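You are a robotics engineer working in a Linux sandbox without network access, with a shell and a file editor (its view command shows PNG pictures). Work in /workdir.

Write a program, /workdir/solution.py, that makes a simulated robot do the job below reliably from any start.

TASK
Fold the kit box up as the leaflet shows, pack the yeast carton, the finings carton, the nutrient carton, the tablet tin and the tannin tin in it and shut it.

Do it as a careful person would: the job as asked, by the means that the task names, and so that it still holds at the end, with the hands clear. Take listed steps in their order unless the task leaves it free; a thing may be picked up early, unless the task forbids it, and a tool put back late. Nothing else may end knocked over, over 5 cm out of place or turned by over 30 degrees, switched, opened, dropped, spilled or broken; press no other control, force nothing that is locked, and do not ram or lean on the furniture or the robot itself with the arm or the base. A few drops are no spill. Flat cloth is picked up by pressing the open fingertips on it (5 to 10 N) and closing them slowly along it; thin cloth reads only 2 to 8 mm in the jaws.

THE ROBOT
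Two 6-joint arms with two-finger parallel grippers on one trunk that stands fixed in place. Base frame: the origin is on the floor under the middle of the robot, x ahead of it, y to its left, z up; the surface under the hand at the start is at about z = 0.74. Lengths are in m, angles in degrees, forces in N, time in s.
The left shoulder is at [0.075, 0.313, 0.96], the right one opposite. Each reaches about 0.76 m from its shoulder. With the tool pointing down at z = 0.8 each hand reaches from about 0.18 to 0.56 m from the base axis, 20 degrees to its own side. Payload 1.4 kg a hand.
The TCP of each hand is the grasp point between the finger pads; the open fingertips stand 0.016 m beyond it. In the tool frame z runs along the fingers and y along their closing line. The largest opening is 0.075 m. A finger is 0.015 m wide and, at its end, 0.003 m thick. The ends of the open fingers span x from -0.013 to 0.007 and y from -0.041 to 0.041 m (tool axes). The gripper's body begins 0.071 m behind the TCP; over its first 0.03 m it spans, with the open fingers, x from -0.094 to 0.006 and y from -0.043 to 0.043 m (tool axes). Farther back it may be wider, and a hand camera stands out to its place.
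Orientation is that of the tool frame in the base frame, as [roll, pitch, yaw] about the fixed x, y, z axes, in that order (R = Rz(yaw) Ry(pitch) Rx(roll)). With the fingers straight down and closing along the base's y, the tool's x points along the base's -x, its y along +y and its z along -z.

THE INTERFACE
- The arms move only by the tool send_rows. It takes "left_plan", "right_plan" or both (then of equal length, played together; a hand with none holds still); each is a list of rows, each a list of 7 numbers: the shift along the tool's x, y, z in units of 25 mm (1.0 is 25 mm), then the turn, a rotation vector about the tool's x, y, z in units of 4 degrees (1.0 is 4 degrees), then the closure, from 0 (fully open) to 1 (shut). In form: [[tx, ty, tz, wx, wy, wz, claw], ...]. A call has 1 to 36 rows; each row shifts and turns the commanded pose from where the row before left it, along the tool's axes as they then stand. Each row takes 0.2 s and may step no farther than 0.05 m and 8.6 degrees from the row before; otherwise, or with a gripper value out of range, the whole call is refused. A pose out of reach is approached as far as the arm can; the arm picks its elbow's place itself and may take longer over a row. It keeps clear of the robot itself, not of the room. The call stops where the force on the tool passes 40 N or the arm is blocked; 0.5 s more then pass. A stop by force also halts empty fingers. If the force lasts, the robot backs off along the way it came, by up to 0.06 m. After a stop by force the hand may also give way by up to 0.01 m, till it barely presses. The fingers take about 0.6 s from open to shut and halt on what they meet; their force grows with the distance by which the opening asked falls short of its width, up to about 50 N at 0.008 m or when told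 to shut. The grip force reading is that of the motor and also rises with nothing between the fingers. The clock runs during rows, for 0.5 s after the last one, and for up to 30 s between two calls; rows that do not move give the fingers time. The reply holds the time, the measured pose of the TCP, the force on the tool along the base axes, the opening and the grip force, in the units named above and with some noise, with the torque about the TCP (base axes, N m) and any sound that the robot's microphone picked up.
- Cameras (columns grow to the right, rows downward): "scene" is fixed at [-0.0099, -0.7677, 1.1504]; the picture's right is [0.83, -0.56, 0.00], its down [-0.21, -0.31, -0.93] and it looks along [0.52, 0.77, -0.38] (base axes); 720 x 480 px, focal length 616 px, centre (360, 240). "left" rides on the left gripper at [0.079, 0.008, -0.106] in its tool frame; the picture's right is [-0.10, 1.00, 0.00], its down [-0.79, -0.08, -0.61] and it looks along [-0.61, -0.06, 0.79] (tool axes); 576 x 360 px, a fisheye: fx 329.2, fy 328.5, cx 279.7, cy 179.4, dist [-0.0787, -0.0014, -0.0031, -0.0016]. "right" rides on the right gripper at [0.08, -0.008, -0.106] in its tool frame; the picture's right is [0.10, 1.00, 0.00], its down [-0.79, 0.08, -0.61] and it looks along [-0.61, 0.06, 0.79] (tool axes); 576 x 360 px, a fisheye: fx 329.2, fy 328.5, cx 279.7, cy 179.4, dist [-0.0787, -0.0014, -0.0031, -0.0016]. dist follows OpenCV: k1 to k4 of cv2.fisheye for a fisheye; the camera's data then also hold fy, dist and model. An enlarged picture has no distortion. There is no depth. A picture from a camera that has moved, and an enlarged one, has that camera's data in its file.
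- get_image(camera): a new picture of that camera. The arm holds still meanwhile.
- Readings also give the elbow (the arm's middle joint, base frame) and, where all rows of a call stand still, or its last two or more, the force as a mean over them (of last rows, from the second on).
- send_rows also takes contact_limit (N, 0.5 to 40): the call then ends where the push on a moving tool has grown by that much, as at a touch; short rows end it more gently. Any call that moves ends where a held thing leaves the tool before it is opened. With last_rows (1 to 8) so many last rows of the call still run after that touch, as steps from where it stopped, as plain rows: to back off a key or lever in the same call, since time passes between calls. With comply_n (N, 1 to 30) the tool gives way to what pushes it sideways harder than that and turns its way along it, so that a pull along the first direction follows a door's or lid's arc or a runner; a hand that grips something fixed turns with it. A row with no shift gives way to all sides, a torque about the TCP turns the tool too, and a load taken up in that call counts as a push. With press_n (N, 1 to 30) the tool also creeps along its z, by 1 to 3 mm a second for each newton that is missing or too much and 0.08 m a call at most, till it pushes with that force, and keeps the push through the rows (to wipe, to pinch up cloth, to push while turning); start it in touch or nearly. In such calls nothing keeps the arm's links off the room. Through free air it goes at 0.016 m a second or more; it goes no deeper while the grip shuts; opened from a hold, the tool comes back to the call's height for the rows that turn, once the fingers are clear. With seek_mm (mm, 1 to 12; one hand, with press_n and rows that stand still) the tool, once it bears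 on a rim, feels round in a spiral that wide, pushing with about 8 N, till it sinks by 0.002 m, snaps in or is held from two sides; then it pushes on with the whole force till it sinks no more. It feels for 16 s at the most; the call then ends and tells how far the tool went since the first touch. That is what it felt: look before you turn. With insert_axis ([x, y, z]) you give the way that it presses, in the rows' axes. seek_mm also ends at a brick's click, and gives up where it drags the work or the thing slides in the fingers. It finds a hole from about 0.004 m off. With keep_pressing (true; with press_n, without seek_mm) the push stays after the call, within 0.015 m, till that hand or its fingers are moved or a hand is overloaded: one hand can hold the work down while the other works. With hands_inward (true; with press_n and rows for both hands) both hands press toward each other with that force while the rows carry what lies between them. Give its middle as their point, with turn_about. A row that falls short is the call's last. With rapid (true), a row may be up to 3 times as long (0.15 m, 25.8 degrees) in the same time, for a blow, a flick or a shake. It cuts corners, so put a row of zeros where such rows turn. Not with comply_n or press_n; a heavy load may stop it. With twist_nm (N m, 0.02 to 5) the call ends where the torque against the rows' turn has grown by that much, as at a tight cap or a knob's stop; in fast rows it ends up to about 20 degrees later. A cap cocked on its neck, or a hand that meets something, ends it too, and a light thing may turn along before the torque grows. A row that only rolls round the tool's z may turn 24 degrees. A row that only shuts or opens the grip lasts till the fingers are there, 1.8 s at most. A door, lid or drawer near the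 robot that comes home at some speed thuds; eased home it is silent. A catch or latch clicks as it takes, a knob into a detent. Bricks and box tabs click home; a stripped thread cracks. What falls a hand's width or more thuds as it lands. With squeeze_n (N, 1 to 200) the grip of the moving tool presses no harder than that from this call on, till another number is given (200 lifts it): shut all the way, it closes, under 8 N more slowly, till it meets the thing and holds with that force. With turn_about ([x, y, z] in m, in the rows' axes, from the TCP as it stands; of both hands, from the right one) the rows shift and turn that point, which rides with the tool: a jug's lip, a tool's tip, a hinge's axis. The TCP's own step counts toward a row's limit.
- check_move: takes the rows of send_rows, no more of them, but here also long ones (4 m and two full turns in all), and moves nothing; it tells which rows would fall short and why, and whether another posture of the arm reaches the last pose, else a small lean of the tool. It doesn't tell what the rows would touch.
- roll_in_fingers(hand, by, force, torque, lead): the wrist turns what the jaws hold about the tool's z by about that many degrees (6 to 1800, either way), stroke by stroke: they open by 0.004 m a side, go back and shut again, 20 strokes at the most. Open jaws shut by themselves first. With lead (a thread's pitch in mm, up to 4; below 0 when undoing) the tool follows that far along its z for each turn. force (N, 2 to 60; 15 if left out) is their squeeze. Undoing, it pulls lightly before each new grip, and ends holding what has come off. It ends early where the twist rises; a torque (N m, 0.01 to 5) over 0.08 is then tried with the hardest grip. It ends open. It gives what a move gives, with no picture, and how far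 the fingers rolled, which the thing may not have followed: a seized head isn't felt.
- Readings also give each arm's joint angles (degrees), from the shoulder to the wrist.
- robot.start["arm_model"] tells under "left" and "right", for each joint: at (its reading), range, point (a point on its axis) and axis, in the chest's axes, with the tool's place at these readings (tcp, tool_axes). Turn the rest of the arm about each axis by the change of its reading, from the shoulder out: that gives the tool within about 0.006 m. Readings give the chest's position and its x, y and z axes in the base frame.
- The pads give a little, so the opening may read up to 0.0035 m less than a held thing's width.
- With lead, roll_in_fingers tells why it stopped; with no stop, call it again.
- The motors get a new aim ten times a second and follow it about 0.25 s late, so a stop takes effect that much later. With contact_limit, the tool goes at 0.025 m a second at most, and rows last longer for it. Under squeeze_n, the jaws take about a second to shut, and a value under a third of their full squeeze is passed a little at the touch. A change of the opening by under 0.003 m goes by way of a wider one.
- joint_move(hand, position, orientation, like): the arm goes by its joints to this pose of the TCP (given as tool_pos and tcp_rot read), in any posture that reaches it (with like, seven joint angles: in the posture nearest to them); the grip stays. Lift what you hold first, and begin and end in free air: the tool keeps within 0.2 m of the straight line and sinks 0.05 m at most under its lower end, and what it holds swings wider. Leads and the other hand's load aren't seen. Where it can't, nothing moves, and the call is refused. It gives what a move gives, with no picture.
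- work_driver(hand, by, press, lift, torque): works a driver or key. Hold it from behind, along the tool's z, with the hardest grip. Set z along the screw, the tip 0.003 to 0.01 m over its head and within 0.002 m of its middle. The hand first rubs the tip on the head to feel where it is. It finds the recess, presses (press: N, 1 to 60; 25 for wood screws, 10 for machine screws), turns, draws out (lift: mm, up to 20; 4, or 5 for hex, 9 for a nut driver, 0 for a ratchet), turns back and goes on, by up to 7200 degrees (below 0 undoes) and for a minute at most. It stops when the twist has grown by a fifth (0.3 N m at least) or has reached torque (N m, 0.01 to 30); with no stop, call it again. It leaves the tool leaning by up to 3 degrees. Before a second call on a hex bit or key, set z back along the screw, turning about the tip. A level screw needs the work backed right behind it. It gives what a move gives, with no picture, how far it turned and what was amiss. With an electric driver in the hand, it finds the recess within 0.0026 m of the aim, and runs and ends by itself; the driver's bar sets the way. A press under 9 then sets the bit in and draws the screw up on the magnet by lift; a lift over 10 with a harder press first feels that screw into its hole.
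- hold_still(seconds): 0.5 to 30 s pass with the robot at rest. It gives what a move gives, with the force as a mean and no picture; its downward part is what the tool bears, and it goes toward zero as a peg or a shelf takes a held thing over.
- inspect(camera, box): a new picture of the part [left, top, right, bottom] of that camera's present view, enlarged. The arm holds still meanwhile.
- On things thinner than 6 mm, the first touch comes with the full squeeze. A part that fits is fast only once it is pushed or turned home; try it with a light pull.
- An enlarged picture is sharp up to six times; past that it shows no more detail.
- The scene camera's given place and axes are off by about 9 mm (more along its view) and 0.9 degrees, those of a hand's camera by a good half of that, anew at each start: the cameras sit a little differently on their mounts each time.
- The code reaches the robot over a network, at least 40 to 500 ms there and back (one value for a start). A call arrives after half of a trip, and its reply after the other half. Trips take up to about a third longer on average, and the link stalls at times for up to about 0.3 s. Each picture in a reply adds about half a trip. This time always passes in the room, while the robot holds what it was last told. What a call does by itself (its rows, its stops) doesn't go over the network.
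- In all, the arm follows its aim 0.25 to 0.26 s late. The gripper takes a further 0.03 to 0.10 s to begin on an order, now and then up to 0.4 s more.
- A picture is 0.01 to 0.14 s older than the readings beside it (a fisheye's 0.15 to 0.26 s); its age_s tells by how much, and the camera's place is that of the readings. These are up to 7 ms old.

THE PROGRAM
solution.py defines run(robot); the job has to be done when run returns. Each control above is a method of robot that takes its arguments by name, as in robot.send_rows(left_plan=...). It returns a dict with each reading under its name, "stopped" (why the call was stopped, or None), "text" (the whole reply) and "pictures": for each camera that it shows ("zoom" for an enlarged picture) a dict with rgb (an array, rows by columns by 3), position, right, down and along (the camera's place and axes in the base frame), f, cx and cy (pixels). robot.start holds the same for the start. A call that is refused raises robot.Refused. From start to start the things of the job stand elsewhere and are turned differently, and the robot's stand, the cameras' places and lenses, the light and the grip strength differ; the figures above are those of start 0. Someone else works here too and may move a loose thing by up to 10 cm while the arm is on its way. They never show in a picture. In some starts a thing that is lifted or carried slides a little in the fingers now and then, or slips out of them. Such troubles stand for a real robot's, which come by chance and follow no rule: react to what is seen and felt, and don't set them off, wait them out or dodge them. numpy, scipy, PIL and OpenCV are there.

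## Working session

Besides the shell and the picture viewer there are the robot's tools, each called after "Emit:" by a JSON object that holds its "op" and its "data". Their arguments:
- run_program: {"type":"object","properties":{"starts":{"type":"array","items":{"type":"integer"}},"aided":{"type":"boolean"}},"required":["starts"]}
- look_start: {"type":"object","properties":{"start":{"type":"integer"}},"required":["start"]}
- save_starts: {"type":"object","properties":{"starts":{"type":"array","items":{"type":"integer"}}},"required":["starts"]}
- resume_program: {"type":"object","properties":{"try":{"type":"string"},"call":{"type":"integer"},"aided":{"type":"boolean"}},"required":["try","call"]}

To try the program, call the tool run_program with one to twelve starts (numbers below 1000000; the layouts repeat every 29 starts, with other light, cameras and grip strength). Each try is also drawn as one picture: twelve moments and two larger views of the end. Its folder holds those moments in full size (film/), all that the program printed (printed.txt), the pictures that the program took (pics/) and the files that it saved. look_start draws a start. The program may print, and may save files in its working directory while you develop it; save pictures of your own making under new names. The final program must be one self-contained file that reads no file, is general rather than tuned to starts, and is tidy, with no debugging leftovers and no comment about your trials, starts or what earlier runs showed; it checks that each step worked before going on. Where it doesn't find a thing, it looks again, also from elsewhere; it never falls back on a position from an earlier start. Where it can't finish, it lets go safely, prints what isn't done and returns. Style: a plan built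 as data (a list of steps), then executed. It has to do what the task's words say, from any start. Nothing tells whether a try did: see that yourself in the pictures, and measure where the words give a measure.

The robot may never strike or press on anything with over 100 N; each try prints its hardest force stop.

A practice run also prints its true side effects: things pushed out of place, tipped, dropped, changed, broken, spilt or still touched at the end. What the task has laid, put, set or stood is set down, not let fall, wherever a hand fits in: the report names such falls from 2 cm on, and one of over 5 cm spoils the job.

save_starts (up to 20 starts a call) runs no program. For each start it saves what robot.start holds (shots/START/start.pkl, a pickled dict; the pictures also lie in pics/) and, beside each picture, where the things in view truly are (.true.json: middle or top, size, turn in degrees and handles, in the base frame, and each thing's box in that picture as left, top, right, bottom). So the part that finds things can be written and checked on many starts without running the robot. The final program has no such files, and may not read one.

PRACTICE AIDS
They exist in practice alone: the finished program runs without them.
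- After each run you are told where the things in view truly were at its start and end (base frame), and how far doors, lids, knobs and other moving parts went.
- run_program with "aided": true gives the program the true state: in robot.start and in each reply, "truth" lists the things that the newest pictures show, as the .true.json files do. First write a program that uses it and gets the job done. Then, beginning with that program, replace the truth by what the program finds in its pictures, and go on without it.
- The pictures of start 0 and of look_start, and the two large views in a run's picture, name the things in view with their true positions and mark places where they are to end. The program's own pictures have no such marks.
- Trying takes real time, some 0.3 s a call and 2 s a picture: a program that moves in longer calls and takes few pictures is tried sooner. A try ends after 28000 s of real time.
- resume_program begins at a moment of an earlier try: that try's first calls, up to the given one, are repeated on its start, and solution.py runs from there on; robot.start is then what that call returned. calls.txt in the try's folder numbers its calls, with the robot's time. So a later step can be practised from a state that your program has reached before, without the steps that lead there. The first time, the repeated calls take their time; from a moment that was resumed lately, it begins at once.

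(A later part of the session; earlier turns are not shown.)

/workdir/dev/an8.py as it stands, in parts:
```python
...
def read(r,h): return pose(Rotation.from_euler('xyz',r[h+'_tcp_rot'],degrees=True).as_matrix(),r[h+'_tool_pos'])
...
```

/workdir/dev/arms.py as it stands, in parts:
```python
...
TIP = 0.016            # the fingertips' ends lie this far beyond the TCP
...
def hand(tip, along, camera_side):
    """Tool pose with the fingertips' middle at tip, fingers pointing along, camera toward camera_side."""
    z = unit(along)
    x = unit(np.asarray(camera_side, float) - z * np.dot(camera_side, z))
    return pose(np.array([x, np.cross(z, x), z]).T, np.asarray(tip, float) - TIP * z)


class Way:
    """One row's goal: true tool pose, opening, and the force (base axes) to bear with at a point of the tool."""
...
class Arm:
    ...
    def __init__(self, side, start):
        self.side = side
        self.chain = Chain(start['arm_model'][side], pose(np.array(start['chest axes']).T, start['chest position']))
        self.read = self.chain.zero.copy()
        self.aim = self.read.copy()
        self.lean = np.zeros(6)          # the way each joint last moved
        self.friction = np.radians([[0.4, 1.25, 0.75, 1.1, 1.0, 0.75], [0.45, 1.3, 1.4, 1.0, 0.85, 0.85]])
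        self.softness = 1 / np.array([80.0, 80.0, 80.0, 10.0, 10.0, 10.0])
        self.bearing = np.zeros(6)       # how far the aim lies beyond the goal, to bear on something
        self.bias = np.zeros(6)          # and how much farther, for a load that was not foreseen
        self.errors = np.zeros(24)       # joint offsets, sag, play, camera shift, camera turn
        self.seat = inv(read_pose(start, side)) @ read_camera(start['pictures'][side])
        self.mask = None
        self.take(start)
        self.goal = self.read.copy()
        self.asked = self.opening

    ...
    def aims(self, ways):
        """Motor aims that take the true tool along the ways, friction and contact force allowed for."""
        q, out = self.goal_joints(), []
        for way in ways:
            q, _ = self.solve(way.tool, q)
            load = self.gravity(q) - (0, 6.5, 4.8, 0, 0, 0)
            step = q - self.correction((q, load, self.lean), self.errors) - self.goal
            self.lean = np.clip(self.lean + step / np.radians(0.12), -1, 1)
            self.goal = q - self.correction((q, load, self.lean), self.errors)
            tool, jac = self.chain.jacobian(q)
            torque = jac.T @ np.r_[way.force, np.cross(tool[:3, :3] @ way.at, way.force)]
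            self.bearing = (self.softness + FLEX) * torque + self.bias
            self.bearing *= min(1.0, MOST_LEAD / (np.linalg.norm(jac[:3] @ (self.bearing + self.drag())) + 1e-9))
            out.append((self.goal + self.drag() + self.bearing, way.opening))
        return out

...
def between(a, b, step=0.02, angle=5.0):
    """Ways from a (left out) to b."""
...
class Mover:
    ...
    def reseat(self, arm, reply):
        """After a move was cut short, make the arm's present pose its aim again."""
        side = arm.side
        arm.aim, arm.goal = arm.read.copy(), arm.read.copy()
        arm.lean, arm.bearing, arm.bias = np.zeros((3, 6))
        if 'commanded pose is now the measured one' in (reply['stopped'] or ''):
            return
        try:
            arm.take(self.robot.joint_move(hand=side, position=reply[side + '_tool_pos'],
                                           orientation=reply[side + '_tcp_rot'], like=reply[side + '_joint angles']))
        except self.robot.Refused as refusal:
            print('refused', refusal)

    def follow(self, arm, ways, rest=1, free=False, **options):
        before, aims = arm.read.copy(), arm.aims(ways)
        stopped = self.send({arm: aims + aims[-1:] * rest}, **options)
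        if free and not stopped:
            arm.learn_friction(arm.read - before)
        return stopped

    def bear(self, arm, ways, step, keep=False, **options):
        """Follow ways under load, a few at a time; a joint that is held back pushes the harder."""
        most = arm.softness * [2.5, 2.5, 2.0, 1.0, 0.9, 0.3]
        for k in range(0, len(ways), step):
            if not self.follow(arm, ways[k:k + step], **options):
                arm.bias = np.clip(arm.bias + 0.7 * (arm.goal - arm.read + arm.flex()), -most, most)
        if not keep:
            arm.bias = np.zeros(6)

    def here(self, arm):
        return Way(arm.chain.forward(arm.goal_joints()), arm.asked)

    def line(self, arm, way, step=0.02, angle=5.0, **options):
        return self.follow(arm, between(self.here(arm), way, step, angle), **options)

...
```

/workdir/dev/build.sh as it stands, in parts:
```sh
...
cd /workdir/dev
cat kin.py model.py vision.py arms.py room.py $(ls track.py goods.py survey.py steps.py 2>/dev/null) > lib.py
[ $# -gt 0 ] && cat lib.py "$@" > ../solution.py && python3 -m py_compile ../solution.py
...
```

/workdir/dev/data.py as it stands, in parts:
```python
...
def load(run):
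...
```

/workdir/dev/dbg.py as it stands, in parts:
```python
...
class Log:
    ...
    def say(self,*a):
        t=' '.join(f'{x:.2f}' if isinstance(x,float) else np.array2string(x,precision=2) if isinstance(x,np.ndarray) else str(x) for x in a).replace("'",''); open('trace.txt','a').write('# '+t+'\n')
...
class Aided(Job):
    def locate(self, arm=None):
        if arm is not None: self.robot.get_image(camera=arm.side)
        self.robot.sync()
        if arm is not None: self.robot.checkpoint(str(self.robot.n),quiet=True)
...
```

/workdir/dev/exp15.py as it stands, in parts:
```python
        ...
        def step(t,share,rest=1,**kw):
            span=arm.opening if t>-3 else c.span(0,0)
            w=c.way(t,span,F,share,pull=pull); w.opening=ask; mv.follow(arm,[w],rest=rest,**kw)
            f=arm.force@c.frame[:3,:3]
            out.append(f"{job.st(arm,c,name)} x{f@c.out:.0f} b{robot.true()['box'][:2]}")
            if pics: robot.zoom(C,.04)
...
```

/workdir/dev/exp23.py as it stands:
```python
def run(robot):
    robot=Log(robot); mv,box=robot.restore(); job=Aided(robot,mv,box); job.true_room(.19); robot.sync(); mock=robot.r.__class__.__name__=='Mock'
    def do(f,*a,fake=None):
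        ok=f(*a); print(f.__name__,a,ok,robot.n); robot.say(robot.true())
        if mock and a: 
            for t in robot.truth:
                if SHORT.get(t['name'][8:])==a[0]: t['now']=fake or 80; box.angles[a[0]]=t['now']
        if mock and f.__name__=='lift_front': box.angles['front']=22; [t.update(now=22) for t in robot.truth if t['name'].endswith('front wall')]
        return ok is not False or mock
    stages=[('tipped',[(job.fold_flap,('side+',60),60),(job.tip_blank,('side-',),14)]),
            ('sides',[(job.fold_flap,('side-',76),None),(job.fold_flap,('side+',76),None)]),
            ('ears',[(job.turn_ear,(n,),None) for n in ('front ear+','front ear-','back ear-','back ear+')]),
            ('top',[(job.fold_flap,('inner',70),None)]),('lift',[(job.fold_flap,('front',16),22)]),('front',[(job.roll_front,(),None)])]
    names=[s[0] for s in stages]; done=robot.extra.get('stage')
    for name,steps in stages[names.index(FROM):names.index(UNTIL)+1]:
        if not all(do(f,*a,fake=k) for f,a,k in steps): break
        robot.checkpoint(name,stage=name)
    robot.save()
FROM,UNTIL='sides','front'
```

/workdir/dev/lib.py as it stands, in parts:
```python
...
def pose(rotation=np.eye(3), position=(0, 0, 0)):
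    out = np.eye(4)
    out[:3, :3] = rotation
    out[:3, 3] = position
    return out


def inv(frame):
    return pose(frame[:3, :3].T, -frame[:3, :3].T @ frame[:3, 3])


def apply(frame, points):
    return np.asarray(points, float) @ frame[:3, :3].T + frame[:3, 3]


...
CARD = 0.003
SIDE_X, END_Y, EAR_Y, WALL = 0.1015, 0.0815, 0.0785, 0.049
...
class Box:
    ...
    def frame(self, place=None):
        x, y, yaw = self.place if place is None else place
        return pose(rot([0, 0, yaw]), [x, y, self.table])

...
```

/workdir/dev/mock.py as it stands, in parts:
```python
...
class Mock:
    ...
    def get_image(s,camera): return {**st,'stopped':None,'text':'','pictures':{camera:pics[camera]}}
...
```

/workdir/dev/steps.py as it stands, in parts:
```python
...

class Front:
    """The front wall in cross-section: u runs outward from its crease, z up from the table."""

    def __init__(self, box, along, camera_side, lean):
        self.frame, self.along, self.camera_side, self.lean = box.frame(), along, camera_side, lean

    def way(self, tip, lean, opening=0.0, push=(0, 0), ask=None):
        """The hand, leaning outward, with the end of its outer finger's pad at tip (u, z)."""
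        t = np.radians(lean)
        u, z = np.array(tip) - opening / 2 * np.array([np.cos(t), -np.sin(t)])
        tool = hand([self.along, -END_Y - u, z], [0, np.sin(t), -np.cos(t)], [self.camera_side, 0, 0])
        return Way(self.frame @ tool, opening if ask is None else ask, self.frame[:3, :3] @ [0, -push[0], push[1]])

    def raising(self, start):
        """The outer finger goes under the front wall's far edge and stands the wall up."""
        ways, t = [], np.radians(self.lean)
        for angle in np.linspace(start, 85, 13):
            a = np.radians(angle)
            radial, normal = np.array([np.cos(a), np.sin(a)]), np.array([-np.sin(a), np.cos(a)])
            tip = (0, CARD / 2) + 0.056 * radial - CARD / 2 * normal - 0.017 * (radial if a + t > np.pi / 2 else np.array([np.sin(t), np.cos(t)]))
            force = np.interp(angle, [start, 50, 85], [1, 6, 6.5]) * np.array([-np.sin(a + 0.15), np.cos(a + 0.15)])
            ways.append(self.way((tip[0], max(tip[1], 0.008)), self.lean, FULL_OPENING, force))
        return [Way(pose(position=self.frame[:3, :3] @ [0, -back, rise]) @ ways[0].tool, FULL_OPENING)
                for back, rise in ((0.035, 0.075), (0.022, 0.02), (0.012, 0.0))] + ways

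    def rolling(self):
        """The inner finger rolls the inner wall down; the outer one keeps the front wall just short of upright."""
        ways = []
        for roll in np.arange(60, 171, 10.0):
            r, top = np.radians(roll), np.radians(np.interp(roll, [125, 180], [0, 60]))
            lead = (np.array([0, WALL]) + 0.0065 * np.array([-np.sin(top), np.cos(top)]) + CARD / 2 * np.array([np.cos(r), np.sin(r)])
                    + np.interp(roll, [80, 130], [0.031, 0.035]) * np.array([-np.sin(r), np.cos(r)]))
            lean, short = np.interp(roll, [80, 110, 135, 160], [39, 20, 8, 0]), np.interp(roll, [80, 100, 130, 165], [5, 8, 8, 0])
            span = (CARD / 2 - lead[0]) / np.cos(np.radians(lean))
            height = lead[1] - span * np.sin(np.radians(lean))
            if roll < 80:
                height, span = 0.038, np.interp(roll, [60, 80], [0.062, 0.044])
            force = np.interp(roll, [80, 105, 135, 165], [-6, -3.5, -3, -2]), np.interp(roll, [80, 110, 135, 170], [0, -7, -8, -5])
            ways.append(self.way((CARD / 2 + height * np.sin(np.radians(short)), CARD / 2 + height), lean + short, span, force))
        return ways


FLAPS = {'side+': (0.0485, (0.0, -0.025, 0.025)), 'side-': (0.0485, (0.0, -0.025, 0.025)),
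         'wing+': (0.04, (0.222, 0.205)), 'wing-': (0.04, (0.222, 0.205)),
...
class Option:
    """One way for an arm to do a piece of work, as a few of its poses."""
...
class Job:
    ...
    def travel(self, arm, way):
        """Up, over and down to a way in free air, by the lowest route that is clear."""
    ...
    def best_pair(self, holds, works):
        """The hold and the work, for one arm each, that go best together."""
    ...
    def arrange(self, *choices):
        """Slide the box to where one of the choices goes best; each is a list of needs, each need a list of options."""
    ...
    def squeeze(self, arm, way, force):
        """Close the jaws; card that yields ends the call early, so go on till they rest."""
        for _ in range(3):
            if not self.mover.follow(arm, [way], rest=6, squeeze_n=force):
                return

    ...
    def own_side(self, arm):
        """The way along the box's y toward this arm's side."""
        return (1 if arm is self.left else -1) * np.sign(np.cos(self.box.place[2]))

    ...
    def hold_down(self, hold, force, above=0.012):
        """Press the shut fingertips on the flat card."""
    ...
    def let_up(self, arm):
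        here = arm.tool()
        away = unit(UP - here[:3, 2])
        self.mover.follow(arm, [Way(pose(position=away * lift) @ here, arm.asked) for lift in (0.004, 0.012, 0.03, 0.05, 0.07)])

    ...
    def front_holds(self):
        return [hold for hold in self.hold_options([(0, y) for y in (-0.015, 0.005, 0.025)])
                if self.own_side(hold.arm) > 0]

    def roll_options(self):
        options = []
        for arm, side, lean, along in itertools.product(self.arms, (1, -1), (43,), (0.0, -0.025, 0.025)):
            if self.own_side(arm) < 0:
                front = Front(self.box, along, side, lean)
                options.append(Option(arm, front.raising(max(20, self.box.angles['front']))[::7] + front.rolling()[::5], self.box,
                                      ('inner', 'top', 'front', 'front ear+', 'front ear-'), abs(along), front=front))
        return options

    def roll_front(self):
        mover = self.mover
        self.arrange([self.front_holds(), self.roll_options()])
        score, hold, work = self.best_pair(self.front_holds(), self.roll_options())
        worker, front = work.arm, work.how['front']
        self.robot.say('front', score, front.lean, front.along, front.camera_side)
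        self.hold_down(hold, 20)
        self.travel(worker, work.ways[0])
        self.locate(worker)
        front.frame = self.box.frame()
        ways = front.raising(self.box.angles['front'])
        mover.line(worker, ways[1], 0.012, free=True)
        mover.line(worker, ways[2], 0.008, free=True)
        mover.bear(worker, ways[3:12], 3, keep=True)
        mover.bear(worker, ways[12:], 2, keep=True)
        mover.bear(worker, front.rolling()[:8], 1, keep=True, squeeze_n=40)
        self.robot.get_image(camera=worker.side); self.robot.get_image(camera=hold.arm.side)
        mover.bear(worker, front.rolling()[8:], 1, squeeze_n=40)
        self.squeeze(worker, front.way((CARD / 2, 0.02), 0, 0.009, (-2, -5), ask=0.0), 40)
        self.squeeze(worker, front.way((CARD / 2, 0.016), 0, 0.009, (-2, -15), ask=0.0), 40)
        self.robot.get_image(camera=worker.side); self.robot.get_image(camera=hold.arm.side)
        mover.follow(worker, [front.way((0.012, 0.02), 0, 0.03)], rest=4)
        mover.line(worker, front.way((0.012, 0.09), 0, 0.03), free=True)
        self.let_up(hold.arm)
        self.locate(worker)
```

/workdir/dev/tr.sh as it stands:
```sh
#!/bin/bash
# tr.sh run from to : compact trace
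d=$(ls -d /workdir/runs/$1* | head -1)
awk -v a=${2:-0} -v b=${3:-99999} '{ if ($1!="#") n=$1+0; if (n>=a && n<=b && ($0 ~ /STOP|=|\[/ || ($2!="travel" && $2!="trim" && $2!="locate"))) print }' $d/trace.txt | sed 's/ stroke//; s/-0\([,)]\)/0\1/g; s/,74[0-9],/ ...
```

Emit:
{"op": "resume_program", "data": {"try": "037_start12", "call": 156, "aided": true}}

```text
start 12: the program ran to its end; ended at 877 s after 242 calls; force stops 1, the hardest at 40 N; side effects: none; picture: runs/043_start12/film.png
truly, at the start (base frame, m): kit box middle [0.392, -0.08, 0.741], turned 173.0 degrees; yeast carton middle [0.502, 0.306, 0.754], turned -12.0 degrees; kit box inside top [0.392, -0.082, 0.743], turned 173.0 degrees; finings carton middle [0.528, 0.227, 0.755], turned -12.0 degrees; nutrient carton middle [0.472, 0.165, 0.755], turned -12.0 degrees; tablet tin middle [0.594, 0.287, 0.755], turned -12.0 degrees; tannin tin middle [0.564, 0.146, 0.755], turned -12.0 degrees; kit box right side middle [0.267, -0.064, 0.741], turned to 0.0 degrees (shut 90.0, open 0.0); kit box right front ear middle [0.281, 0.042, 0.741], turned to -0.0 degrees (shut 90.0, open 0.0); kit box right back ear middle [0.254, -0.169, 0.741], turned to 0.0 degrees (shut 90.0, open 0.0); kit box front wall middle [0.406, 0.025, 0.741], turned to -0.0 degrees (shut 90.0, open 0.0); kit box wall top middle [0.409, 0.053, 0.741], turned to -0.0 degrees (shut 90.0, open 0.0); kit box inner wall middle [0.413, 0.08, 0.741], turned to -0.0 degrees (shut 90.0, open 0.0); kit box back wall middle [0.379, -0.186, 0.741], turned to -0.0 degrees (shut 90.0, open 0.0); kit box right lid wing middle [0.251, -0.274, 0.741], turned to 0.0 degrees (shut 90.0, open 0.0); kit box left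 side middle [0.518, -0.096, 0.741], turned to 0.0 degrees (shut 90.0, open 0.0)
truly, at the end (base frame, m): kit box middle [0.385, -0.206, 0.741], turned -165.0 degrees; yeast carton middle [0.502, 0.306, 0.754], turned -12.0 degrees; kit box inside top [0.386, -0.207, 0.743], turned -165.0 degrees; finings carton middle [0.528, 0.227, 0.755], turned -12.0 degrees; nutrient carton middle [0.472, 0.165, 0.755], turned -12.0 degrees; tablet tin middle [0.594, 0.287, 0.755], turned -12.0 degrees; tannin tin middle [0.564, 0.146, 0.755], turned -12.0 degrees; kit box inner wall middle [0.359, -0.108, 0.804], turned to 75.6 degrees (shut 90.0, open 0.0); kit box wall top middle [0.356, -0.095, 0.783], turned to 1.3 degrees (shut 90.0, open 0.0); kit box front wall middle [0.36, -0.112, 0.761], turned to 51.7 degrees (shut 90.0, open 0.0); kit box right side middle [0.284, -0.233, 0.766], turned to 81.2 degrees (shut 90.0, open 0.0); kit box left front ear middle [0.439, -0.105, 0.771], turned to 79.2 degrees (shut 90.0, open 0.0); kit box right back ear middle [0.331, -0.311, 0.77], turned to 68.6 degrees (shut 90.0, open 0.0); kit box right front ear middle [0.29, -0.145, 0.77], turned to 80.5 degrees (shut 90.0, open 0.0); kit box back wall middle [0.413, -0.308, 0.742], turned to 0.1 degrees (shut 90.0, open 0.0); kit box left back ear middle [0.485, -0.268, 0.77], turned to 73.9 degrees (shut 90.0, open 0.0)
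truly, parts that move: kit box right side turns from 90 (shut) to 0 (open) degrees: 0 at the start, 0 to 141.5 on the way, 81.2 at the end; kit box right front ear turns from 90 (shut) to 0 (open) degrees: -0 at the start, -10.6 to 145.6 on the way, 80.5 at the end; kit box right back ear turns from 90 (shut) to 0 (open) degrees: 0 at the start, -10.7 to 134.7 on the way, 68.6 at the end; kit box front wall turns from 90 (shut) to 0 (open) degrees: -0 at the start, -10.2 to 94 on the way, 51.7 at the end; kit box wall top turns from 90 (shut) to 0 (open) degrees: -0 at the start, -0.3 to 10.8 on the way, 1.3 at the end; kit box inner wall turns from 90 (shut) to 0 (open) degrees: -0 at the start, -0.1 to 131.1 on the way, 75.6 at the end; kit box back wall turns from 90 (shut) to 0 (open) degrees: -0 at the start, -2 to 2.4 on the way, 0.1 at the end; kit box right lid wing turns from 90 (shut) to 0 (open) degrees: 0 at the start, 0 to 0.1 on the way, 0.1 at the end
  STOP 170 row 2 (right hand): the force on the tool passed its limit at 40 N 
fold_flap ('side-', 76) True 171
fold_flap ('side+', 76) True 207
CHECKPOINT sides call 207
turn_ear ('front ear+',) True 218
turn_ear ('front ear-',) True 256
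turn_ear ('back ear-',) True 281
  STOP 284 row 9 (left hand): the arm was blocked (hand on something outside)
  STOP 285 row 5 (left hand): the arm was blocked (hand on something outside)
turn_ear ('back ear+',) True 293
CHECKPOINT ears call 293
fold_flap ('inner', 70) True 339
CHECKPOINT top call 339
fold_flap ('front', 16) True 354
CHECKPOINT lift call 354
roll_front () None 398
CHECKPOINT front call 398
```

```bash
cd /workdir/dev; grep '^# {' ../runs/043_start12/trace.txt | sed 's/ ear/e/g; s/front/f/g; s/back/b/g' | cut -c1-150; n=$(python3 -c "
import pickle;print(pickle.load(open('../runs/043_start12/ck_top.pkl','rb'))['n'])"); ./tr.sh 043 $n 500 135 | grep -v '^# {'
```

```text
# {box: (387, -108, 741, -165.0, 0), side+: 57.5, be+: -0.4, side-: 79.4, wing-: 1.3, be-: -1.1, fe-: -1.1}
# {box: (381, -202, 741, -175.0, 0), side+: 81.1, fe+: -1.3, be+: -1.3, side-: 79.0, wing-: 1.3, be-: -1.0, fe-: -1.1}
# {box: (380, -202, 741, -175.0, 0), side+: 75.2, fe+: 77.1, be+: -1.3, side-: 79.0, wing-: 1.3, be-: -1.0, fe-: -1.0}
# {box: (441, -242, 742, -145.0, 0), side+: 75.2, fe+: 76.5, be+: -1.2, side-: 78.2, wing-: 1.3, be-: -0.8, fe-: 70.9}
# {box: (422, -237, 742, -164.0, 0), side+: 73.8, fe+: 76.5, be+: -1.1, side-: 75.5, wing-: 1.3, be-: 74.9, fe-: 70.8}
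# {box: (426, -229, 741, -164.0, 0), side+: 79.2, fe+: 76.4, be+: 68.8, side-: 75.5, wing-: 1.3, be-: 74.8, fe-: 70.6}
# {box: (441, -257, 741, -165.0, 0), side+: 79.1, fe+: 76.1, be+: 68.7, f: 0.8, inner: 74.9, side-: 79.6, wing-: 1.3, be-: 74.2, fe-: 70.1}
# {box: (443, -265, 742, -165.0, 0), side+: 78.1, fe+: 77.0, be+: 68.7, f: 22.2, top: 1.5, inner: 75.3, side-: 74.7, wing-: 1.3, be-: 74.1, fe-: 70.9}
# {box: (385, -206, 741, -165.0, 0), side+: 81.2, fe+: 80.5, be+: 68.6, f: 51.7, top: 1.3, inner: 75.6, side-: 79.4, wing-: 1.3, be-: 73.9, fe-: 79.2}
# front right 49 [0.11] [  0.  -81.5   0. ] [1. 0. 0.]
342 R(-6,-126,28) m(-6,-2,-3) z(-2,3) F(-1,1,0) o74.8 g0
343 R(-1,-113,9) m(-2,2,1) z(-1,3) F(0,0,1) o74.8 g0
346 R(0,-115,2) m(0,0,1) z(0,2) F(0,2,13) o74.8 g0
347 R(0,-114,1) m(0,1,-1) z(0,2) F(-1,2,24) o74.7 g0
348 squeeze R(-1,-107,1) m(0,-2,-1) z(0,2) F(-1,-3,19) o60.8 g16 box=440,-254,-165,0 top=4 inner=86
349 R(0,-108,1) m(0,-2,-1) z(0,2) F(-1,-3,19) o60.6 g16
350 R(0,-108,1) m(0,-2,-1) z(0,2) F(-1,-3,18) o60.7 g16
351 R(-1,-100,25) m(-1,4,-4) z(0,-48) F(1,-3,8) o50.7 g8 box=442,-262,-165,0 front=49 top=6 inner=88 side-=75 fe-=74
352 R(-2,-108,17) m(-1,-1,1) z(0,-27) F(-2,0,4) o50.2 g4 front=28 top=4 fe-=71
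353 R(5,-120,49) m(5,-2,-3) z(1,0) F(1,0,-1) o74.2 g0 box=443,-265,-165,0 front=22 top=2 inner=75
# arrange [-0.45] [0.14] [-60.  60.   0.] 0.00
358 take_wall R(106,0,23) m(0,0,0) z(-12,0) F(0,0,1) o30.5 g0
359 squeeze R(105,0,23) m(0,-1,-1) z(-12,0) F(0,0,2) o2.5 g20 side+=77
360 slide R(105,1,24) m(2,1,-3) z(-12,0) F(-2,1,-1) o2.5 g20 box=380,-205,-165,0
361 trim R(105,1,26) m(-3,0,0) z(-12,0) F(0,0,-2) o2.5 g20 box=384,-203,-165,1
362 leave_wal R(106,2,21) m(-2,1,-3) z(-12,0) F(0,0,1) o30.5 g0 box=384,-203,-165,0
363 leave_wal R(114,3,76) m(-3,2,4) z(-13,1) F(0,0,-1) o30.5 g0
# front 0.11 43 -0.03 -1
367 hold_down R(4,-14,4) m(4,1,-1) z(-24,-36) F(1,-1,21) o0.1 g45
370 roll_fron L(-24,-118,53) m(1,-1,0) z(0,43) F(1,-2,1) o75.1 g0
371 roll_fron L(-26,-107,35) m(-1,0,2) z(0,43) F(0,-2,0) o75.1 g0
372 bear L(-27,-84,46) m(-3,7,3) z(-1,44) F(0,-3,-4) o75.1 g0 front=40
373 bear L(-27,-79,50) m(-2,2,-4) z(0,43) F(-1,-1,-7) o75.1 g0 front=50 side-=73 fe-=73
374 bear L(-26,-75,56) m(-1,-2,-5) z(0,43) F(-1,-3,-5) o75.1 g0 side+=76 fe+=80 front=59 fe-=78
375 bear L(-25,-69,61) m(0,-3,-3) z(0,42) F(0,-6,-5) o75.1 g0 fe+=83 front=70 fe-=82
376 bear L(-22,-60,68) m(3,-1,3) z(0,43) F(0,-6,-2) o75.1 g0 fe+=88 front=86 inner=72 fe-=93
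377 bear L(-22,-59,69) m(3,5,9) z(2,45) F(0,-3,1) o62.4 g1 fe+=105 front=94 inner=70 fe-=103 top=0
378 bear L(-23,-63,66) m(2,5,9) z(1,45) F(1,-3,2) o53.0 g1
379 bear L(-21,-67,61) m(3,6,10) z(1,46) F(1,-5,2) o40.8 g1
380 bear L(-25,-67,55) m(-1,6,6) z(-1,40) F(1,-4,4) o40.4 g1 fe+=102 fe-=101
381 bear L(-26,-67,52) m(-2,7,6) z(-1,36) F(1,-5,6) o38.7 g8 fe+=99 inner=77 side-=75
382 bear L(-26,-67,52) m(-2,6,10) z(-1,30) F(2,-6,12) o35.6 g1 top=3
383 bear L(-26,-67,52) m(-2,7,14) z(0,25) F(2,-6,14) o33.5 g6 side+=77 inner=82 side-=77
384 bear L(-27,-66,51) m(-2,8,17) z(-1,20) F(3,-8,16) o33.0 g19 front=92 top=1 inner=89
385 roll_fron get_image side-=78
386 roll_fron get_image
387 bear L(-27,-66,52) m(-3,8,21) z(-1,14) F(2,-7,18) o31.1 g20 side+=79 inner=92
388 bear L(-29,-68,53) m(-4,7,27) z(-2,8) F(3,-7,17) o23.4 g0 box=385,-205,-165,0 fe+=101 top=6 inner=88 side-=80
389 bear L(-29,-67,54) m(-4,9,30) z(-1,4) F(3,-5,17) o22.0 g15 side+=80 top=3 inner=94
390 bear L(-30,-72,55) m(-6,7,35) z(-2,2) F(3,-6,19) o14.1 g0 top=5
391 squeeze L(-29,-71,56) m(-4,10,36) z(-2,3) F(1,-1,12) o0.2 g42 fe+=96 top=6 fe-=95
392 squeeze L(-28,-72,55) m(-4,10,39) z(-3,2) F(3,-6,28) o0.2 g42 top=8 inner=96
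393 roll_fron get_image
394 roll_fron get_image
395 roll_fron L(-32,-67,57) m(-7,15,37) z(-4,3) F(0,0,7) o30.2 g1 fe+=88 front=81 top=5 fe-=88
396 roll_fron L(-29,-76,93) m(-4,6,3) z(-2,1) F(1,-2,0) o29.9 g0 fe+=80 front=52 top=1 inner=76 fe-=79
397 let_up R(18,6,69) m(-1,0,1) z(-24,-37) F(-1,0,-1) o0.1 g45
```

```bash
cd /workdir/dev; python3 - <<'E'
s=open('steps.py').read()
a=s.index('class Front:'); b=s.index('FLAPS = {')
s=s[:a]+'''class Front:
    """The front wall in cross-section: u runs outward from its crease, z up from it.

    The outer fingertip bears on the wall at radius; the hand is sent ahead of its goal by lead.
    """
    LEAN, OPEN = 45, 0.064

    def __init__(self, box, along, camera_side):
        self.frame, self.along, self.camera_side = box.frame(), along, camera_side
        self.radius, self.lead = 0.038, 0.0

    def way(self, tip, lean, opening, push=(0, 0), ask=None):
        """The hand, leaning outward, with the end of its outer finger's pad at tip (u, z)."""
        t = np.radians(lean)
        u, z = np.array(tip) - opening / 2 * np.array([np.cos(t), -np.sin(t)])
        tool = hand([self.along, -END_Y - u, z + CARD / 2], [0, np.sin(t), -np.cos(t)], [self.camera_side, 0, 0])
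        return Way(self.frame @ tool, opening if ask is None else ask, self.frame[:3, :3] @ [0, -push[0], push[1]])

    def measure(self, arm):
        """The angle at which the outer finger holds the wall, and its tip's radius."""
        tool = inv(self.frame) @ arm.tool()
        pad = apply(tool, [[0, -np.sign(tool[1, 1]) * arm.opening / 2, TIP - s] for s in np.arange(0, 0.04, 0.001)])
        u, z = -END_Y - pad[:, 1], pad[:, 2] - CARD / 2
        radius = np.hypot(u, z)
        return np.degrees(np.arctan2(z, u) + CARD / 2 / radius)[radius < max(0.056, radius[0] + 1e-6)].max(), radius[0]

    def raising(self, angle, rest):
        """The outer finger, under the wall's far edge, holds it at this angle."""
        a, t = np.radians(angle), np.radians(self.LEAN)
        radial, normal = np.array([np.cos(a), np.sin(a)]), np.array([-np.sin(a), np.cos(a)])
        tip = self.radius * radial if a + t > np.pi / 2 else 0.056 * radial - (0.056 - self.radius) * np.array([np.sin(t), np.cos(t)])
        tip = tip + (self.lead - CARD / 2) * normal
        force = 0.28 * np.clip((angle - rest) / 28, 0, 1) / np.interp(angle, [42, 50], [0.056, self.radius])
        return self.way((tip[0], max(tip[1], 0.0065)), self.LEAN, self.OPEN, force * normal)

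    def nearing(self, rest):
        way = self.raising(rest, rest)
        return [Way(pose(position=self.frame[:3, :3] @ [0, -back, rise]) @ way.tool, way.opening)
                for back, rise in ((0.035, 0.075), (0.022, 0.02), (0.012, 0.0))]

    @staticmethod
    def upright(roll):
        """The wall is kept short of upright, or it would wedge the ears and the side walls."""
        return np.interp(roll, [70, 90, 140, 175], [85, 82, 82, 87])

    def rolling(self, roll):
        """The inner finger has rolled the inner wall in by this angle."""
        r, top = np.radians(roll), np.radians(np.interp(roll, [125, 180], [0, 70]))
        touch = (np.array([0, WALL]) + 0.0065 * np.array([-np.sin(top), np.cos(top)]) + CARD / 2 * np.array([np.cos(r), np.sin(r)])
                 + np.interp(roll, [125, 165], [0.032, 0.026]) * np.array([-np.sin(r), np.cos(r)]))
        height, across = min(self.radius, touch[1]), CARD / 2 - touch[0]
        lean, short = min(np.degrees(np.arctan2(touch[1] - height, across)), self.LEAN), 90 - self.upright(roll)
        force = np.interp(roll, [75, 105, 135, 165], [-6.5, -3.5, -3, -1]), np.interp(roll, [75, 115, 135, 170], [0, -7, -12, -12])
        return self.way((CARD / 2 + height * np.sin(np.radians(short)) - self.lead, height), lean + short,
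                        np.hypot(across, touch[1] - height), force)


'''+s[b:]
a=s.index('    def roll_options(')
s=s[:a]+'''    def roll_options(self):
        options, rest = [], max(20, self.box.angles['front'])
        for arm, side, along in itertools.product(self.arms, (1, -1), (0.0, -0.025, 0.025)):
            if self.own_side(arm) < 0:
                front = Front(self.box, along, side)
                ways = front.nearing(rest)[::2] + [front.raising(85, rest)] + [front.rolling(roll) for roll in (70, 120, 175)]
                options.append(Option(arm, ways, self.box, ('inner', 'top', 'front', 'front ear+', 'front ear-'), abs(along), front=front))
        return options

    def roll_front(self):
        mover = self.mover
        self.arrange([self.front_holds(), self.roll_options()])
        score, hold, work = self.best_pair(self.front_holds(), self.roll_options())
        worker, front = work.arm, work.how['front']
        self.robot.say('front', score, front.along, front.camera_side)
        self.hold_down(hold, 20)
        self.travel(worker, work.ways[0])
        self.locate(worker)
        front.frame, rest = self.box.frame(), self.box.angles['front']

        def steer(goal):
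            angle, radius = front.measure(worker)
            front.lead = np.clip(front.lead + np.radians(goal - angle) * (0.022 if angle < goal else 0.04), -0.03, 0.02)
            self.robot.say('   goal', goal, 'est', angle, 'r', radius * 1000, 'lead', front.lead * 1000)
            return angle, radius
        for way in front.nearing(rest)[1:]:
            mover.line(worker, way, 0.01, free=True)
        angle = rest
        for goal in [a for a in (48, 62, 72, 80, 85) if a > rest + 5]:
            mover.follow(worker, [front.raising(a, rest) for a in np.linspace(angle, goal, int((goal - angle) / 4) + 2)[1:]])
            angle, radius = goal, steer(goal)[1]
        front.radius = radius
        for roll in (66, 76, 88, 100, 112, 124, 136, 148, 160, 172):
            for _ in range(3):
                way = front.rolling(roll)
                steps = between(mover.here(worker), way, 0.006, 4)
                mover.follow(worker, [Way(step.tool, opening, way.force) for step, opening in
                                      zip(steps + steps[-1:], [worker.asked] + [step.opening for step in steps])], squeeze_n=45)
                if steer(front.upright(roll))[0] < front.upright(roll) + 3.5:
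                    break
            if roll in (112, 148):
                self.robot.get_image(camera=hold.arm.side)
        self.squeeze(worker, front.way((0.003 - front.lead, 0.024), 3, 0.009, (-1, -10), ask=0.0), 45)
        self.squeeze(worker, front.way((0.003 - front.lead, 0.020), 2, 0.009, (-1, -20), ask=0.0), 45)
        self.robot.get_image(camera=worker.side); self.robot.get_image(camera=hold.arm.side)
        mover.follow(worker, [front.way((0.012, 0.024), 0, 0.03)], rest=4)
        mover.line(worker, front.way((0.012, 0.09), 0, 0.03), free=True)
        self.let_up(hold.arm)
        self.locate(worker)
'''
open('steps.py','w').write(s)
s=open('arms.py').read()
a=s.index('    def bear(self'); b=s.index('    def here(self')
s=s[:a]+s[b:]
s=s.replace("        self.bias = np.zeros(6)          # and how much farther, for a load that was not foreseen\n","").replace(" * torque + self.bias"," * torque").replace("arm.lean, arm.bearing, arm.bias = np.zeros((3, 6))","arm.lean, arm.bearing = np.zeros((2, 6))")
open('arms.py','w').write(s)
s=open('exp23.py').read()
s=s.replace("FROM,UNTIL='sides','front'","FROM,UNTIL='sides','front'").replace("(job.fold_flap,('side-',76),None),(job.fold_flap,('side+',76),None)","(job.fold_flap,('side-',LEAST),None),(job.fold_flap,('side+',LEAST),None)").replace("FROM,UNTIL='sides','front'","FROM,UNTIL,LEAST='ears','front',76")
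open('exp23.py','w').write(s)
E
./ck.sh runs/043_start12 lift; ./build.sh dbg.py state.py exp23.py; python3 mock.py runs/043_start12 354 | tail -1;  grep '^#' /tmp/mock/trace.txt | grep -v '{box' | awk '!s[$0]++' | cut -c1-170 | head -8; ./tr.sh 043 219 256 130 | grep -E '=|^# [a-z]'
```

```text
resume at call 354
mock calls 41
# arrange [-0.36] [0.14] [-80.  90.   0.] -10.00
# front -0.37 0.03 -1
#    goal 48 est 104.55 r 116.15 lead -30.00
#    goal 62 est 99.33 r 110.87 lead -30.00
#    goal 72 est 99.19 r 109.46 lead -30.00
#    goal 80 est 99.22 r 106.26 lead -30.00
#    goal 85 est 99.29 r 103.33 lead -30.00
#    goal 85.00 est 97.23 r 89.41 lead -30.00
227 turn_ear R(-65,-114,11) m(7,1,-8) z(5,-19) F(0,-2,0) o35.0 g4 front=-2 side-=87 fe-=34
228 turn_ear R(-48,-114,26) m(-32,-36,11) z(-13,-25) F(-7,-11,0) o37.3 g25 box=449,-226,766,-142,6 front=-10 top=8 inner=7 back=-2
229 turn_ear R(-51,-111,17) m(26,0,-58) z(-9,-21) F(-1,1,0) o37.0 g0 box=449,-229,-143,2 front=2 back=2 side-=90 fe-=49 top=0 inne
230 let_up L(-20,-210,70) m(-2,-3,-2) z(6,33) F(0,2,-1) o0.2 g34 box=444,-233,-145,0 fe-=47 front=0 back=0
# front ear- right 0.00 (1, (0, 90), np.float64(20.0)) [  -0. -165.    5.]
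232 travel R(-61,-113,61) m(0,2,3) z(-10,-20) F(0,0,-1) o34.3 g0 box=443,-239,-144,0 side-=80 fe-=27
240 turn_ear R(-62,-98,23) m(1,4,2) z(3,-19) F(2,-2,-2) o34.2 g0 side-=83 fe-=55
241 turn_ear R(-50,-66,23) m(-10,-19,8) z(3,-22) F(2,-8,2) o34.5 g3 box=441,-243,-145,0 side-=94 fe-=94
242 turn_ear R(-80,-109,91) m(-6,-2,16) z(1,-21) F(0,1,0) o34.3 g0 side-=80 fe-=51
# front ear- right 0.00 (1, (0, 90), np.float64(20.0)) [   0. -165.    5.]
252 turn_ear R(-51,-86,26) m(6,3,6) z(3,-19) F(-2,-1,-1) o34.3 g0 side-=84 fe-=74
253 turn_ear R(-43,-36,19) m(-5,8,4) z(2,-18) F(3,-2,1) o34.3 g0 side-=92 fe-=134
254 turn_ear R(-77,-100,97) m(-5,3,21) z(0,-20) F(0,1,0) o34.3 g0 side-=78 fe-=71
# arrange [-0.08] [0.15] [-20.   0.   0.] -20.00
```

Emit:
{"op": "resume_program", "data": {"try": "043_start12", "call": 354, "aided": true}}

```text
start 12: the program ran to its end; ended at 899 s after 55 calls; force stops 1, the hardest at 40 N; side effects: kit box inner is still touched; picture: runs/044_start12/film.png
truly, at the start (base frame, m): kit box middle [0.392, -0.08, 0.741], turned 173.0 degrees; yeast carton middle [0.502, 0.306, 0.754], turned -12.0 degrees; kit box inside top [0.392, -0.082, 0.743], turned 173.0 degrees; finings carton middle [0.528, 0.227, 0.755], turned -12.0 degrees; nutrient carton middle [0.472, 0.165, 0.755], turned -12.0 degrees; tablet tin middle [0.594, 0.287, 0.755], turned -12.0 degrees; tannin tin middle [0.564, 0.146, 0.755], turned -12.0 degrees; kit box right side middle [0.267, -0.064, 0.741], turned to 0.0 degrees (shut 90.0, open 0.0); kit box right front ear middle [0.281, 0.042, 0.741], turned to -0.0 degrees (shut 90.0, open 0.0); kit box right back ear middle [0.254, -0.169, 0.741], turned to 0.0 degrees (shut 90.0,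 open 0.0); kit box front wall middle [0.406, 0.025, 0.741], turned to -0.0 degrees (shut 90.0, open 0.0); kit box wall top middle [0.409, 0.053, 0.741], turned to -0.0 degrees (shut 90.0, open 0.0); kit box inner wall middle [0.413, 0.08, 0.741], turned to -0.0 degrees (shut 90.0, open 0.0); kit box back wall middle [0.379, -0.186, 0.741], turned to -0.0 degrees (shut 90.0, open 0.0); kit box right lid wing middle [0.251, -0.274, 0.741], turned to 0.0 degrees (shut 90.0, open 0.0); kit box left side middle [0.518, -0.096, 0.741], turned to 0.0 degrees (shut 90.0, open 0.0)
truly, at the end (base frame, m): kit box middle [0.361, -0.173, 0.741], turned -175.0 degrees; yeast carton middle [0.502, 0.306, 0.754], turned -12.0 degrees; kit box inside top [0.362, -0.175, 0.743], turned -175.0 degrees; finings carton middle [0.528, 0.227, 0.755], turned -12.0 degrees; nutrient carton middle [0.472, 0.165, 0.755], turned -12.0 degrees; tablet tin middle [0.594, 0.287, 0.755], turned -12.0 degrees; tannin tin middle [0.564, 0.146, 0.755], turned -12.0 degrees; kit box inner wall middle [0.356, -0.1, 0.795], turned to 94.6 degrees (shut 90.0, open 0.0); kit box wall top middle [0.354, -0.076, 0.792], turned to 12.0 degrees (shut 90.0, open 0.0); kit box front wall middle [0.354, -0.084, 0.765], turned to 72.0 degrees (shut 90.0, open 0.0); kit box right front ear middle [0.279, -0.099, 0.77], turned to 85.9 degrees (shut 90.0, open 0.0); kit box left front ear middle [0.431, -0.089, 0.77], turned to 89.9 degrees (shut 90.0, open 0.0); kit box right side middle [0.257, -0.181, 0.766], turned to 81.7 degrees (shut 90.0, open 0.0); kit box right back ear middle [0.289, -0.267, 0.769], turned to 68.6 degrees (shut 90.0, open 0.0); kit box back wall middle [0.37, -0.279, 0.742], turned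 to 0.1 degrees (shut 90.0, open 0.0); kit box left back ear middle [0.447, -0.252, 0.77], turned to 74.0 degrees (shut 90.0, open 0.0)
truly, parts that move: kit box right side turns from 90 (shut) to 0 (open) degrees: 0 at the start, 0 to 141.5 on the way, 81.7 at the end; kit box right front ear turns from 90 (shut) to 0 (open) degrees: -0 at the start, -10.6 to 145.6 on the way, 85.9 at the end; kit box right back ear turns from 90 (shut) to 0 (open) degrees: 0 at the start, -10.7 to 134.7 on the way, 68.6 at the end; kit box front wall turns from 90 (shut) to 0 (open) degrees: -0 at the start, -10.2 to 92.2 on the way, 72 at the end; kit box wall top turns from 90 (shut) to 0 (open) degrees: -0 at the start, -0.3 to 19.4 on the way, 12 at the end; kit box inner wall turns from 90 (shut) to 0 (open) degrees: -0 at the start, -0.1 to 131.1 on the way, 94.6 at the end; kit box back wall turns from 90 (shut) to 0 (open) degrees: -0 at the start, -2 to 2.4 on the way, 0.1 at the end; kit box right lid wing turns from 90 (shut) to 0 (open) degrees: 0 at the start, 0 to 0.1 on the way, 0.1 at the end
turn_ear ('front ear+',) True 354
turn_ear ('front ear-',) True 354
turn_ear ('back ear-',) True 354
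turn_ear ('back ear+',) True 354
CHECKPOINT ears call 354
fold_flap ('inner', 70) True 354
CHECKPOINT top call 354
fold_flap ('front', 16) True 354
CHECKPOINT lift call 354
roll_front () None 409
CHECKPOINT front call 409
```

```bash
cd /workdir/dev; ./tr.sh 044 0 900 135 | tail -75
```

```text
358 take_wall R(105,1,24) m(-1,1,0) z(-12,0) F(0,0,1) o30.6 g0
359 squeeze R(105,-1,22) m(0,0,-1) z(-12,0) F(0,0,1) o2.3 g59 box=441,-266,-165,0
360 slide R(105,0,23) m(4,3,-3) z(-12,0) F(-1,0,0) o2.3 g20 box=359,-176,-174,0
362 leave_wal R(103,1,18) m(2,1,-5) z(-11,0) F(0,0,1) o30.5 g0
363 leave_wal R(113,1,73) m(0,0,1) z(-12,0) F(0,0,-1) o30.5 g0 box=360,-174,-175,0
# front 0.14 0.00 1
367 hold_down R(4,-13,4) m(3,2,-1) z(-23,-36) F(3,0,22) o0.4 g45
370 roll_fron L(0,-120,53) m(0,1,2) z(0,45) F(1,-2,1) o63.9 g0
371 roll_fron L(0,-111,30) m(0,0,0) z(0,45) F(2,-1,2) o63.9 g0
372 roll_fron L(1,-82,49) m(-1,4,-2) z(-1,46) F(1,-5,-5) o64.6 g2 front=48 side-=73 fe-=73
#    goal 48 est 49.28 r 33.01 lead -0.89
373 roll_fron L(1,-71,56) m(-1,8,0) z(-1,47) F(1,-4,-6) o64.6 g2 side+=76 fe+=84 front=72 side-=72 fe-=83
#    goal 62 est 72.46 r 33.00 lead -8.19
374 roll_fron L(1,-70,57) m(0,10,1) z(-1,47) F(-1,-4,-4) o64.5 g2 front=74
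#    goal 72 est 73.85 r 34.17 lead -9.48
375 roll_fron L(1,-68,58) m(0,8,0) z(-1,46) F(1,-4,-4) o64.5 g2 fe+=86 front=77 fe-=85
#    goal 80 est 77.49 r 34.74 lead -8.52
376 roll_fron L(1,-66,60) m(0,7,-1) z(-2,46) F(2,-6,-2) o64.5 g2 front=80
#    goal 85 est 81.72 r 35.60 lead -7.26
377 roll_fron L(-2,-72,63) m(-3,7,9) z(-1,52) F(0,-2,0) o45.4 g2 fe+=88 front=84 inner=72 fe-=89
#    goal 85.00 est 85.77 r 43.56 lead -7.80
378 roll_fron L(-2,-69,60) m(-4,11,8) z(-1,50) F(1,-4,-1) o43.9 g1 fe+=90 front=89 inner=70 fe-=96 top=0
#    goal 84.10 est 89.42 r 41.76 lead -11.52
379 roll_fron L(-2,-75,59) m(-4,9,7) z(-1,50) F(-2,0,-1) o43.9 g0 fe+=87 front=82 fe-=87
#    goal 84.10 est 82.30 r 41.59 lead -10.83
380 roll_fron L(-3,-72,54) m(-5,12,4) z(-2,44) F(0,-2,0) o40.3 g1 front=84 inner=78 fe-=93
#    goal 82.30 est 84.50 r 38.44 lead -12.36
381 roll_fron L(-4,-70,54) m(-6,15,8) z(-2,36) F(2,-3,4) o37.6 g2 fe+=90 front=87 top=2 inner=79 side-=74 fe-=98
#    goal 82.00 est 87.35 r 41.44 lead -16.10
382 roll_fron L(-5,-72,53) m(-6,17,7) z(-1,37) F(-1,1,3) o37.5 g1 fe+=88 front=85 inner=81 fe-=95
#    goal 82.00 est 83.94 r 40.54 lead -17.45
383 roll_fron L(-5,-68,53) m(-6,23,10) z(-2,29) F(1,-3,6) o33.7 g4 fe+=94 front=90 inner=84 side-=76 fe-=102
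#    goal 82.00 est 90.11 r 43.47 lead -23.11
384 roll_fron L(-5,-75,52) m(-7,22,9) z(-2,30) F(-1,2,6) o33.5 g1 fe+=88 front=83 inner=87 fe-=94
#    goal 82.00 est 81.62 r 43.26 lead -22.97
385 roll_fron get_image
386 roll_fron L(-5,-66,51) m(-7,31,11) z(-2,21) F(2,-3,9) o30.5 g8 side+=79 fe+=100 front=92 inner=90 side-=79 fe-=106
#    goal 82.00 est 93.65 r 43.67 lead -30.00
387 roll_fron L(-6,-70,49) m(-9,35,10) z(-2,22) F(0,3,7) o30.0 g5 fe+=89 front=89 inner=93 fe-=102
#    goal 82.00 est 89.06 r 42.51 lead -30.00
388 roll_fron L(-6,-71,49) m(-8,34,10) z(-2,22) F(0,2,8) o29.7 g4
#    goal 82.00 est 88.23 r 42.50 lead -30.00
389 roll_fron L(-6,-68,50) m(-8,38,13) z(-2,17) F(2,-3,13) o27.7 g12 inner=97 side-=82 fe-=104
#    goal 82.00 est 92.22 r 44.96 lead -30.00
390 roll_fron L(-6,-69,50) m(-8,37,13) z(-2,16) F(2,-2,12) o27.1 g9 inner=99
#    goal 82.00 est 92.01 r 44.87 lead -30.00
391 roll_fron L(-6,-69,50) m(-8,37,13) z(-2,16) F(2,-2,12) o26.7 g7
#    goal 82.00 est 91.71 r 44.52 lead -30.00
392 roll_fron L(-6,-71,49) m(-8,36,16) z(-2,14) F(2,-2,13) o22.7 g11 side+=80 inner=105 fe-=90
#    goal 83.14 est 92.05 r 44.58 lead -30.00
393 roll_fron L(-6,-71,47) m(-8,36,14) z(-2,14) F(2,-1,13) o22.1 g8 top=4 inner=108
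#    goal 83.14 est 91.43 r 43.21 lead -30.00
394 roll_fron L(-6,-72,46) m(-8,35,13) z(-2,14) F(1,-1,12) o21.9 g5 side+=82 top=6 inner=112
#    goal 83.14 est 90.81 r 41.77 lead -30.00
395 roll_fron get_image
396 roll_fron L(-6,-72,44) m(-8,35,14) z(-2,12) F(1,-1,14) o18.6 g18 top=8 inner=118 side-=83
#    goal 84.86 est 92.19 r 40.57 lead -30.00
397 roll_fron L(-6,-73,44) m(-8,35,14) z(-2,12) F(1,-1,14) o17.8 g14 side+=84 inner=120
#    goal 84.86 est 92.12 r 40.59 lead -30.00
398 roll_fron L(-6,-73,44) m(-8,35,13) z(-2,12) F(1,-1,14) o17.6 g12 inner=122
#    goal 84.86 est 92.21 r 40.52 lead -30.00
399 roll_fron L(-6,-74,43) m(-9,35,16) z(-2,10) F(2,-1,15) o15.7 g27 top=11 inner=125 side-=85
#    goal 86.57 est 92.18 r 40.38 lead -30.00
400 roll_fron L(-6,-74,43) m(-9,35,15) z(-2,10) F(2,-1,15) o14.5 g22 side+=86 inner=128
#    goal 86.57 est 92.87 r 40.39 lead -30.00
401 roll_fron L(-6,-74,43) m(-9,35,15) z(-2,10) F(2,-2,15) o14.1 g21
#    goal 86.57 est 92.99 r 40.40 lead -30.00
402 squeeze L(-7,-75,43) m(-9,36,18) z(-2,10) F(1,0,15) o12.4 g58 top=16 inner=130
403 squeeze L(-7,-74,43) m(-9,36,22) z(-2,9) F(2,-3,26) o11.8 g54 top=19 side-=87
404 roll_fron get_image
405 roll_fron get_image
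406 roll_fron L(-6,-68,10) m(-8,11,-15) z(-3,2) F(2,-1,-5) o30.4 g5 side+=87
407 roll_fron L(-3,-69,53) m(-3,8,-38) z(-2,1) F(-3,1,7) o30.1 g0 side+=82 fe+=86 front=72 top=12 inner=94 side-=81 STOP row 4 (left ha
408 let_up R(18,9,69) m(-1,-2,-1) z(-22,-38) F(0,-1,-2) o0.4 g45
# {box: (361, -173, 741, -175.0, 0), side+: 81.7, front ear+: 85.9, back ear+: 68.6, front: 72.1, top: 12.0, inner: 94.6, side-: 81.4, 
```

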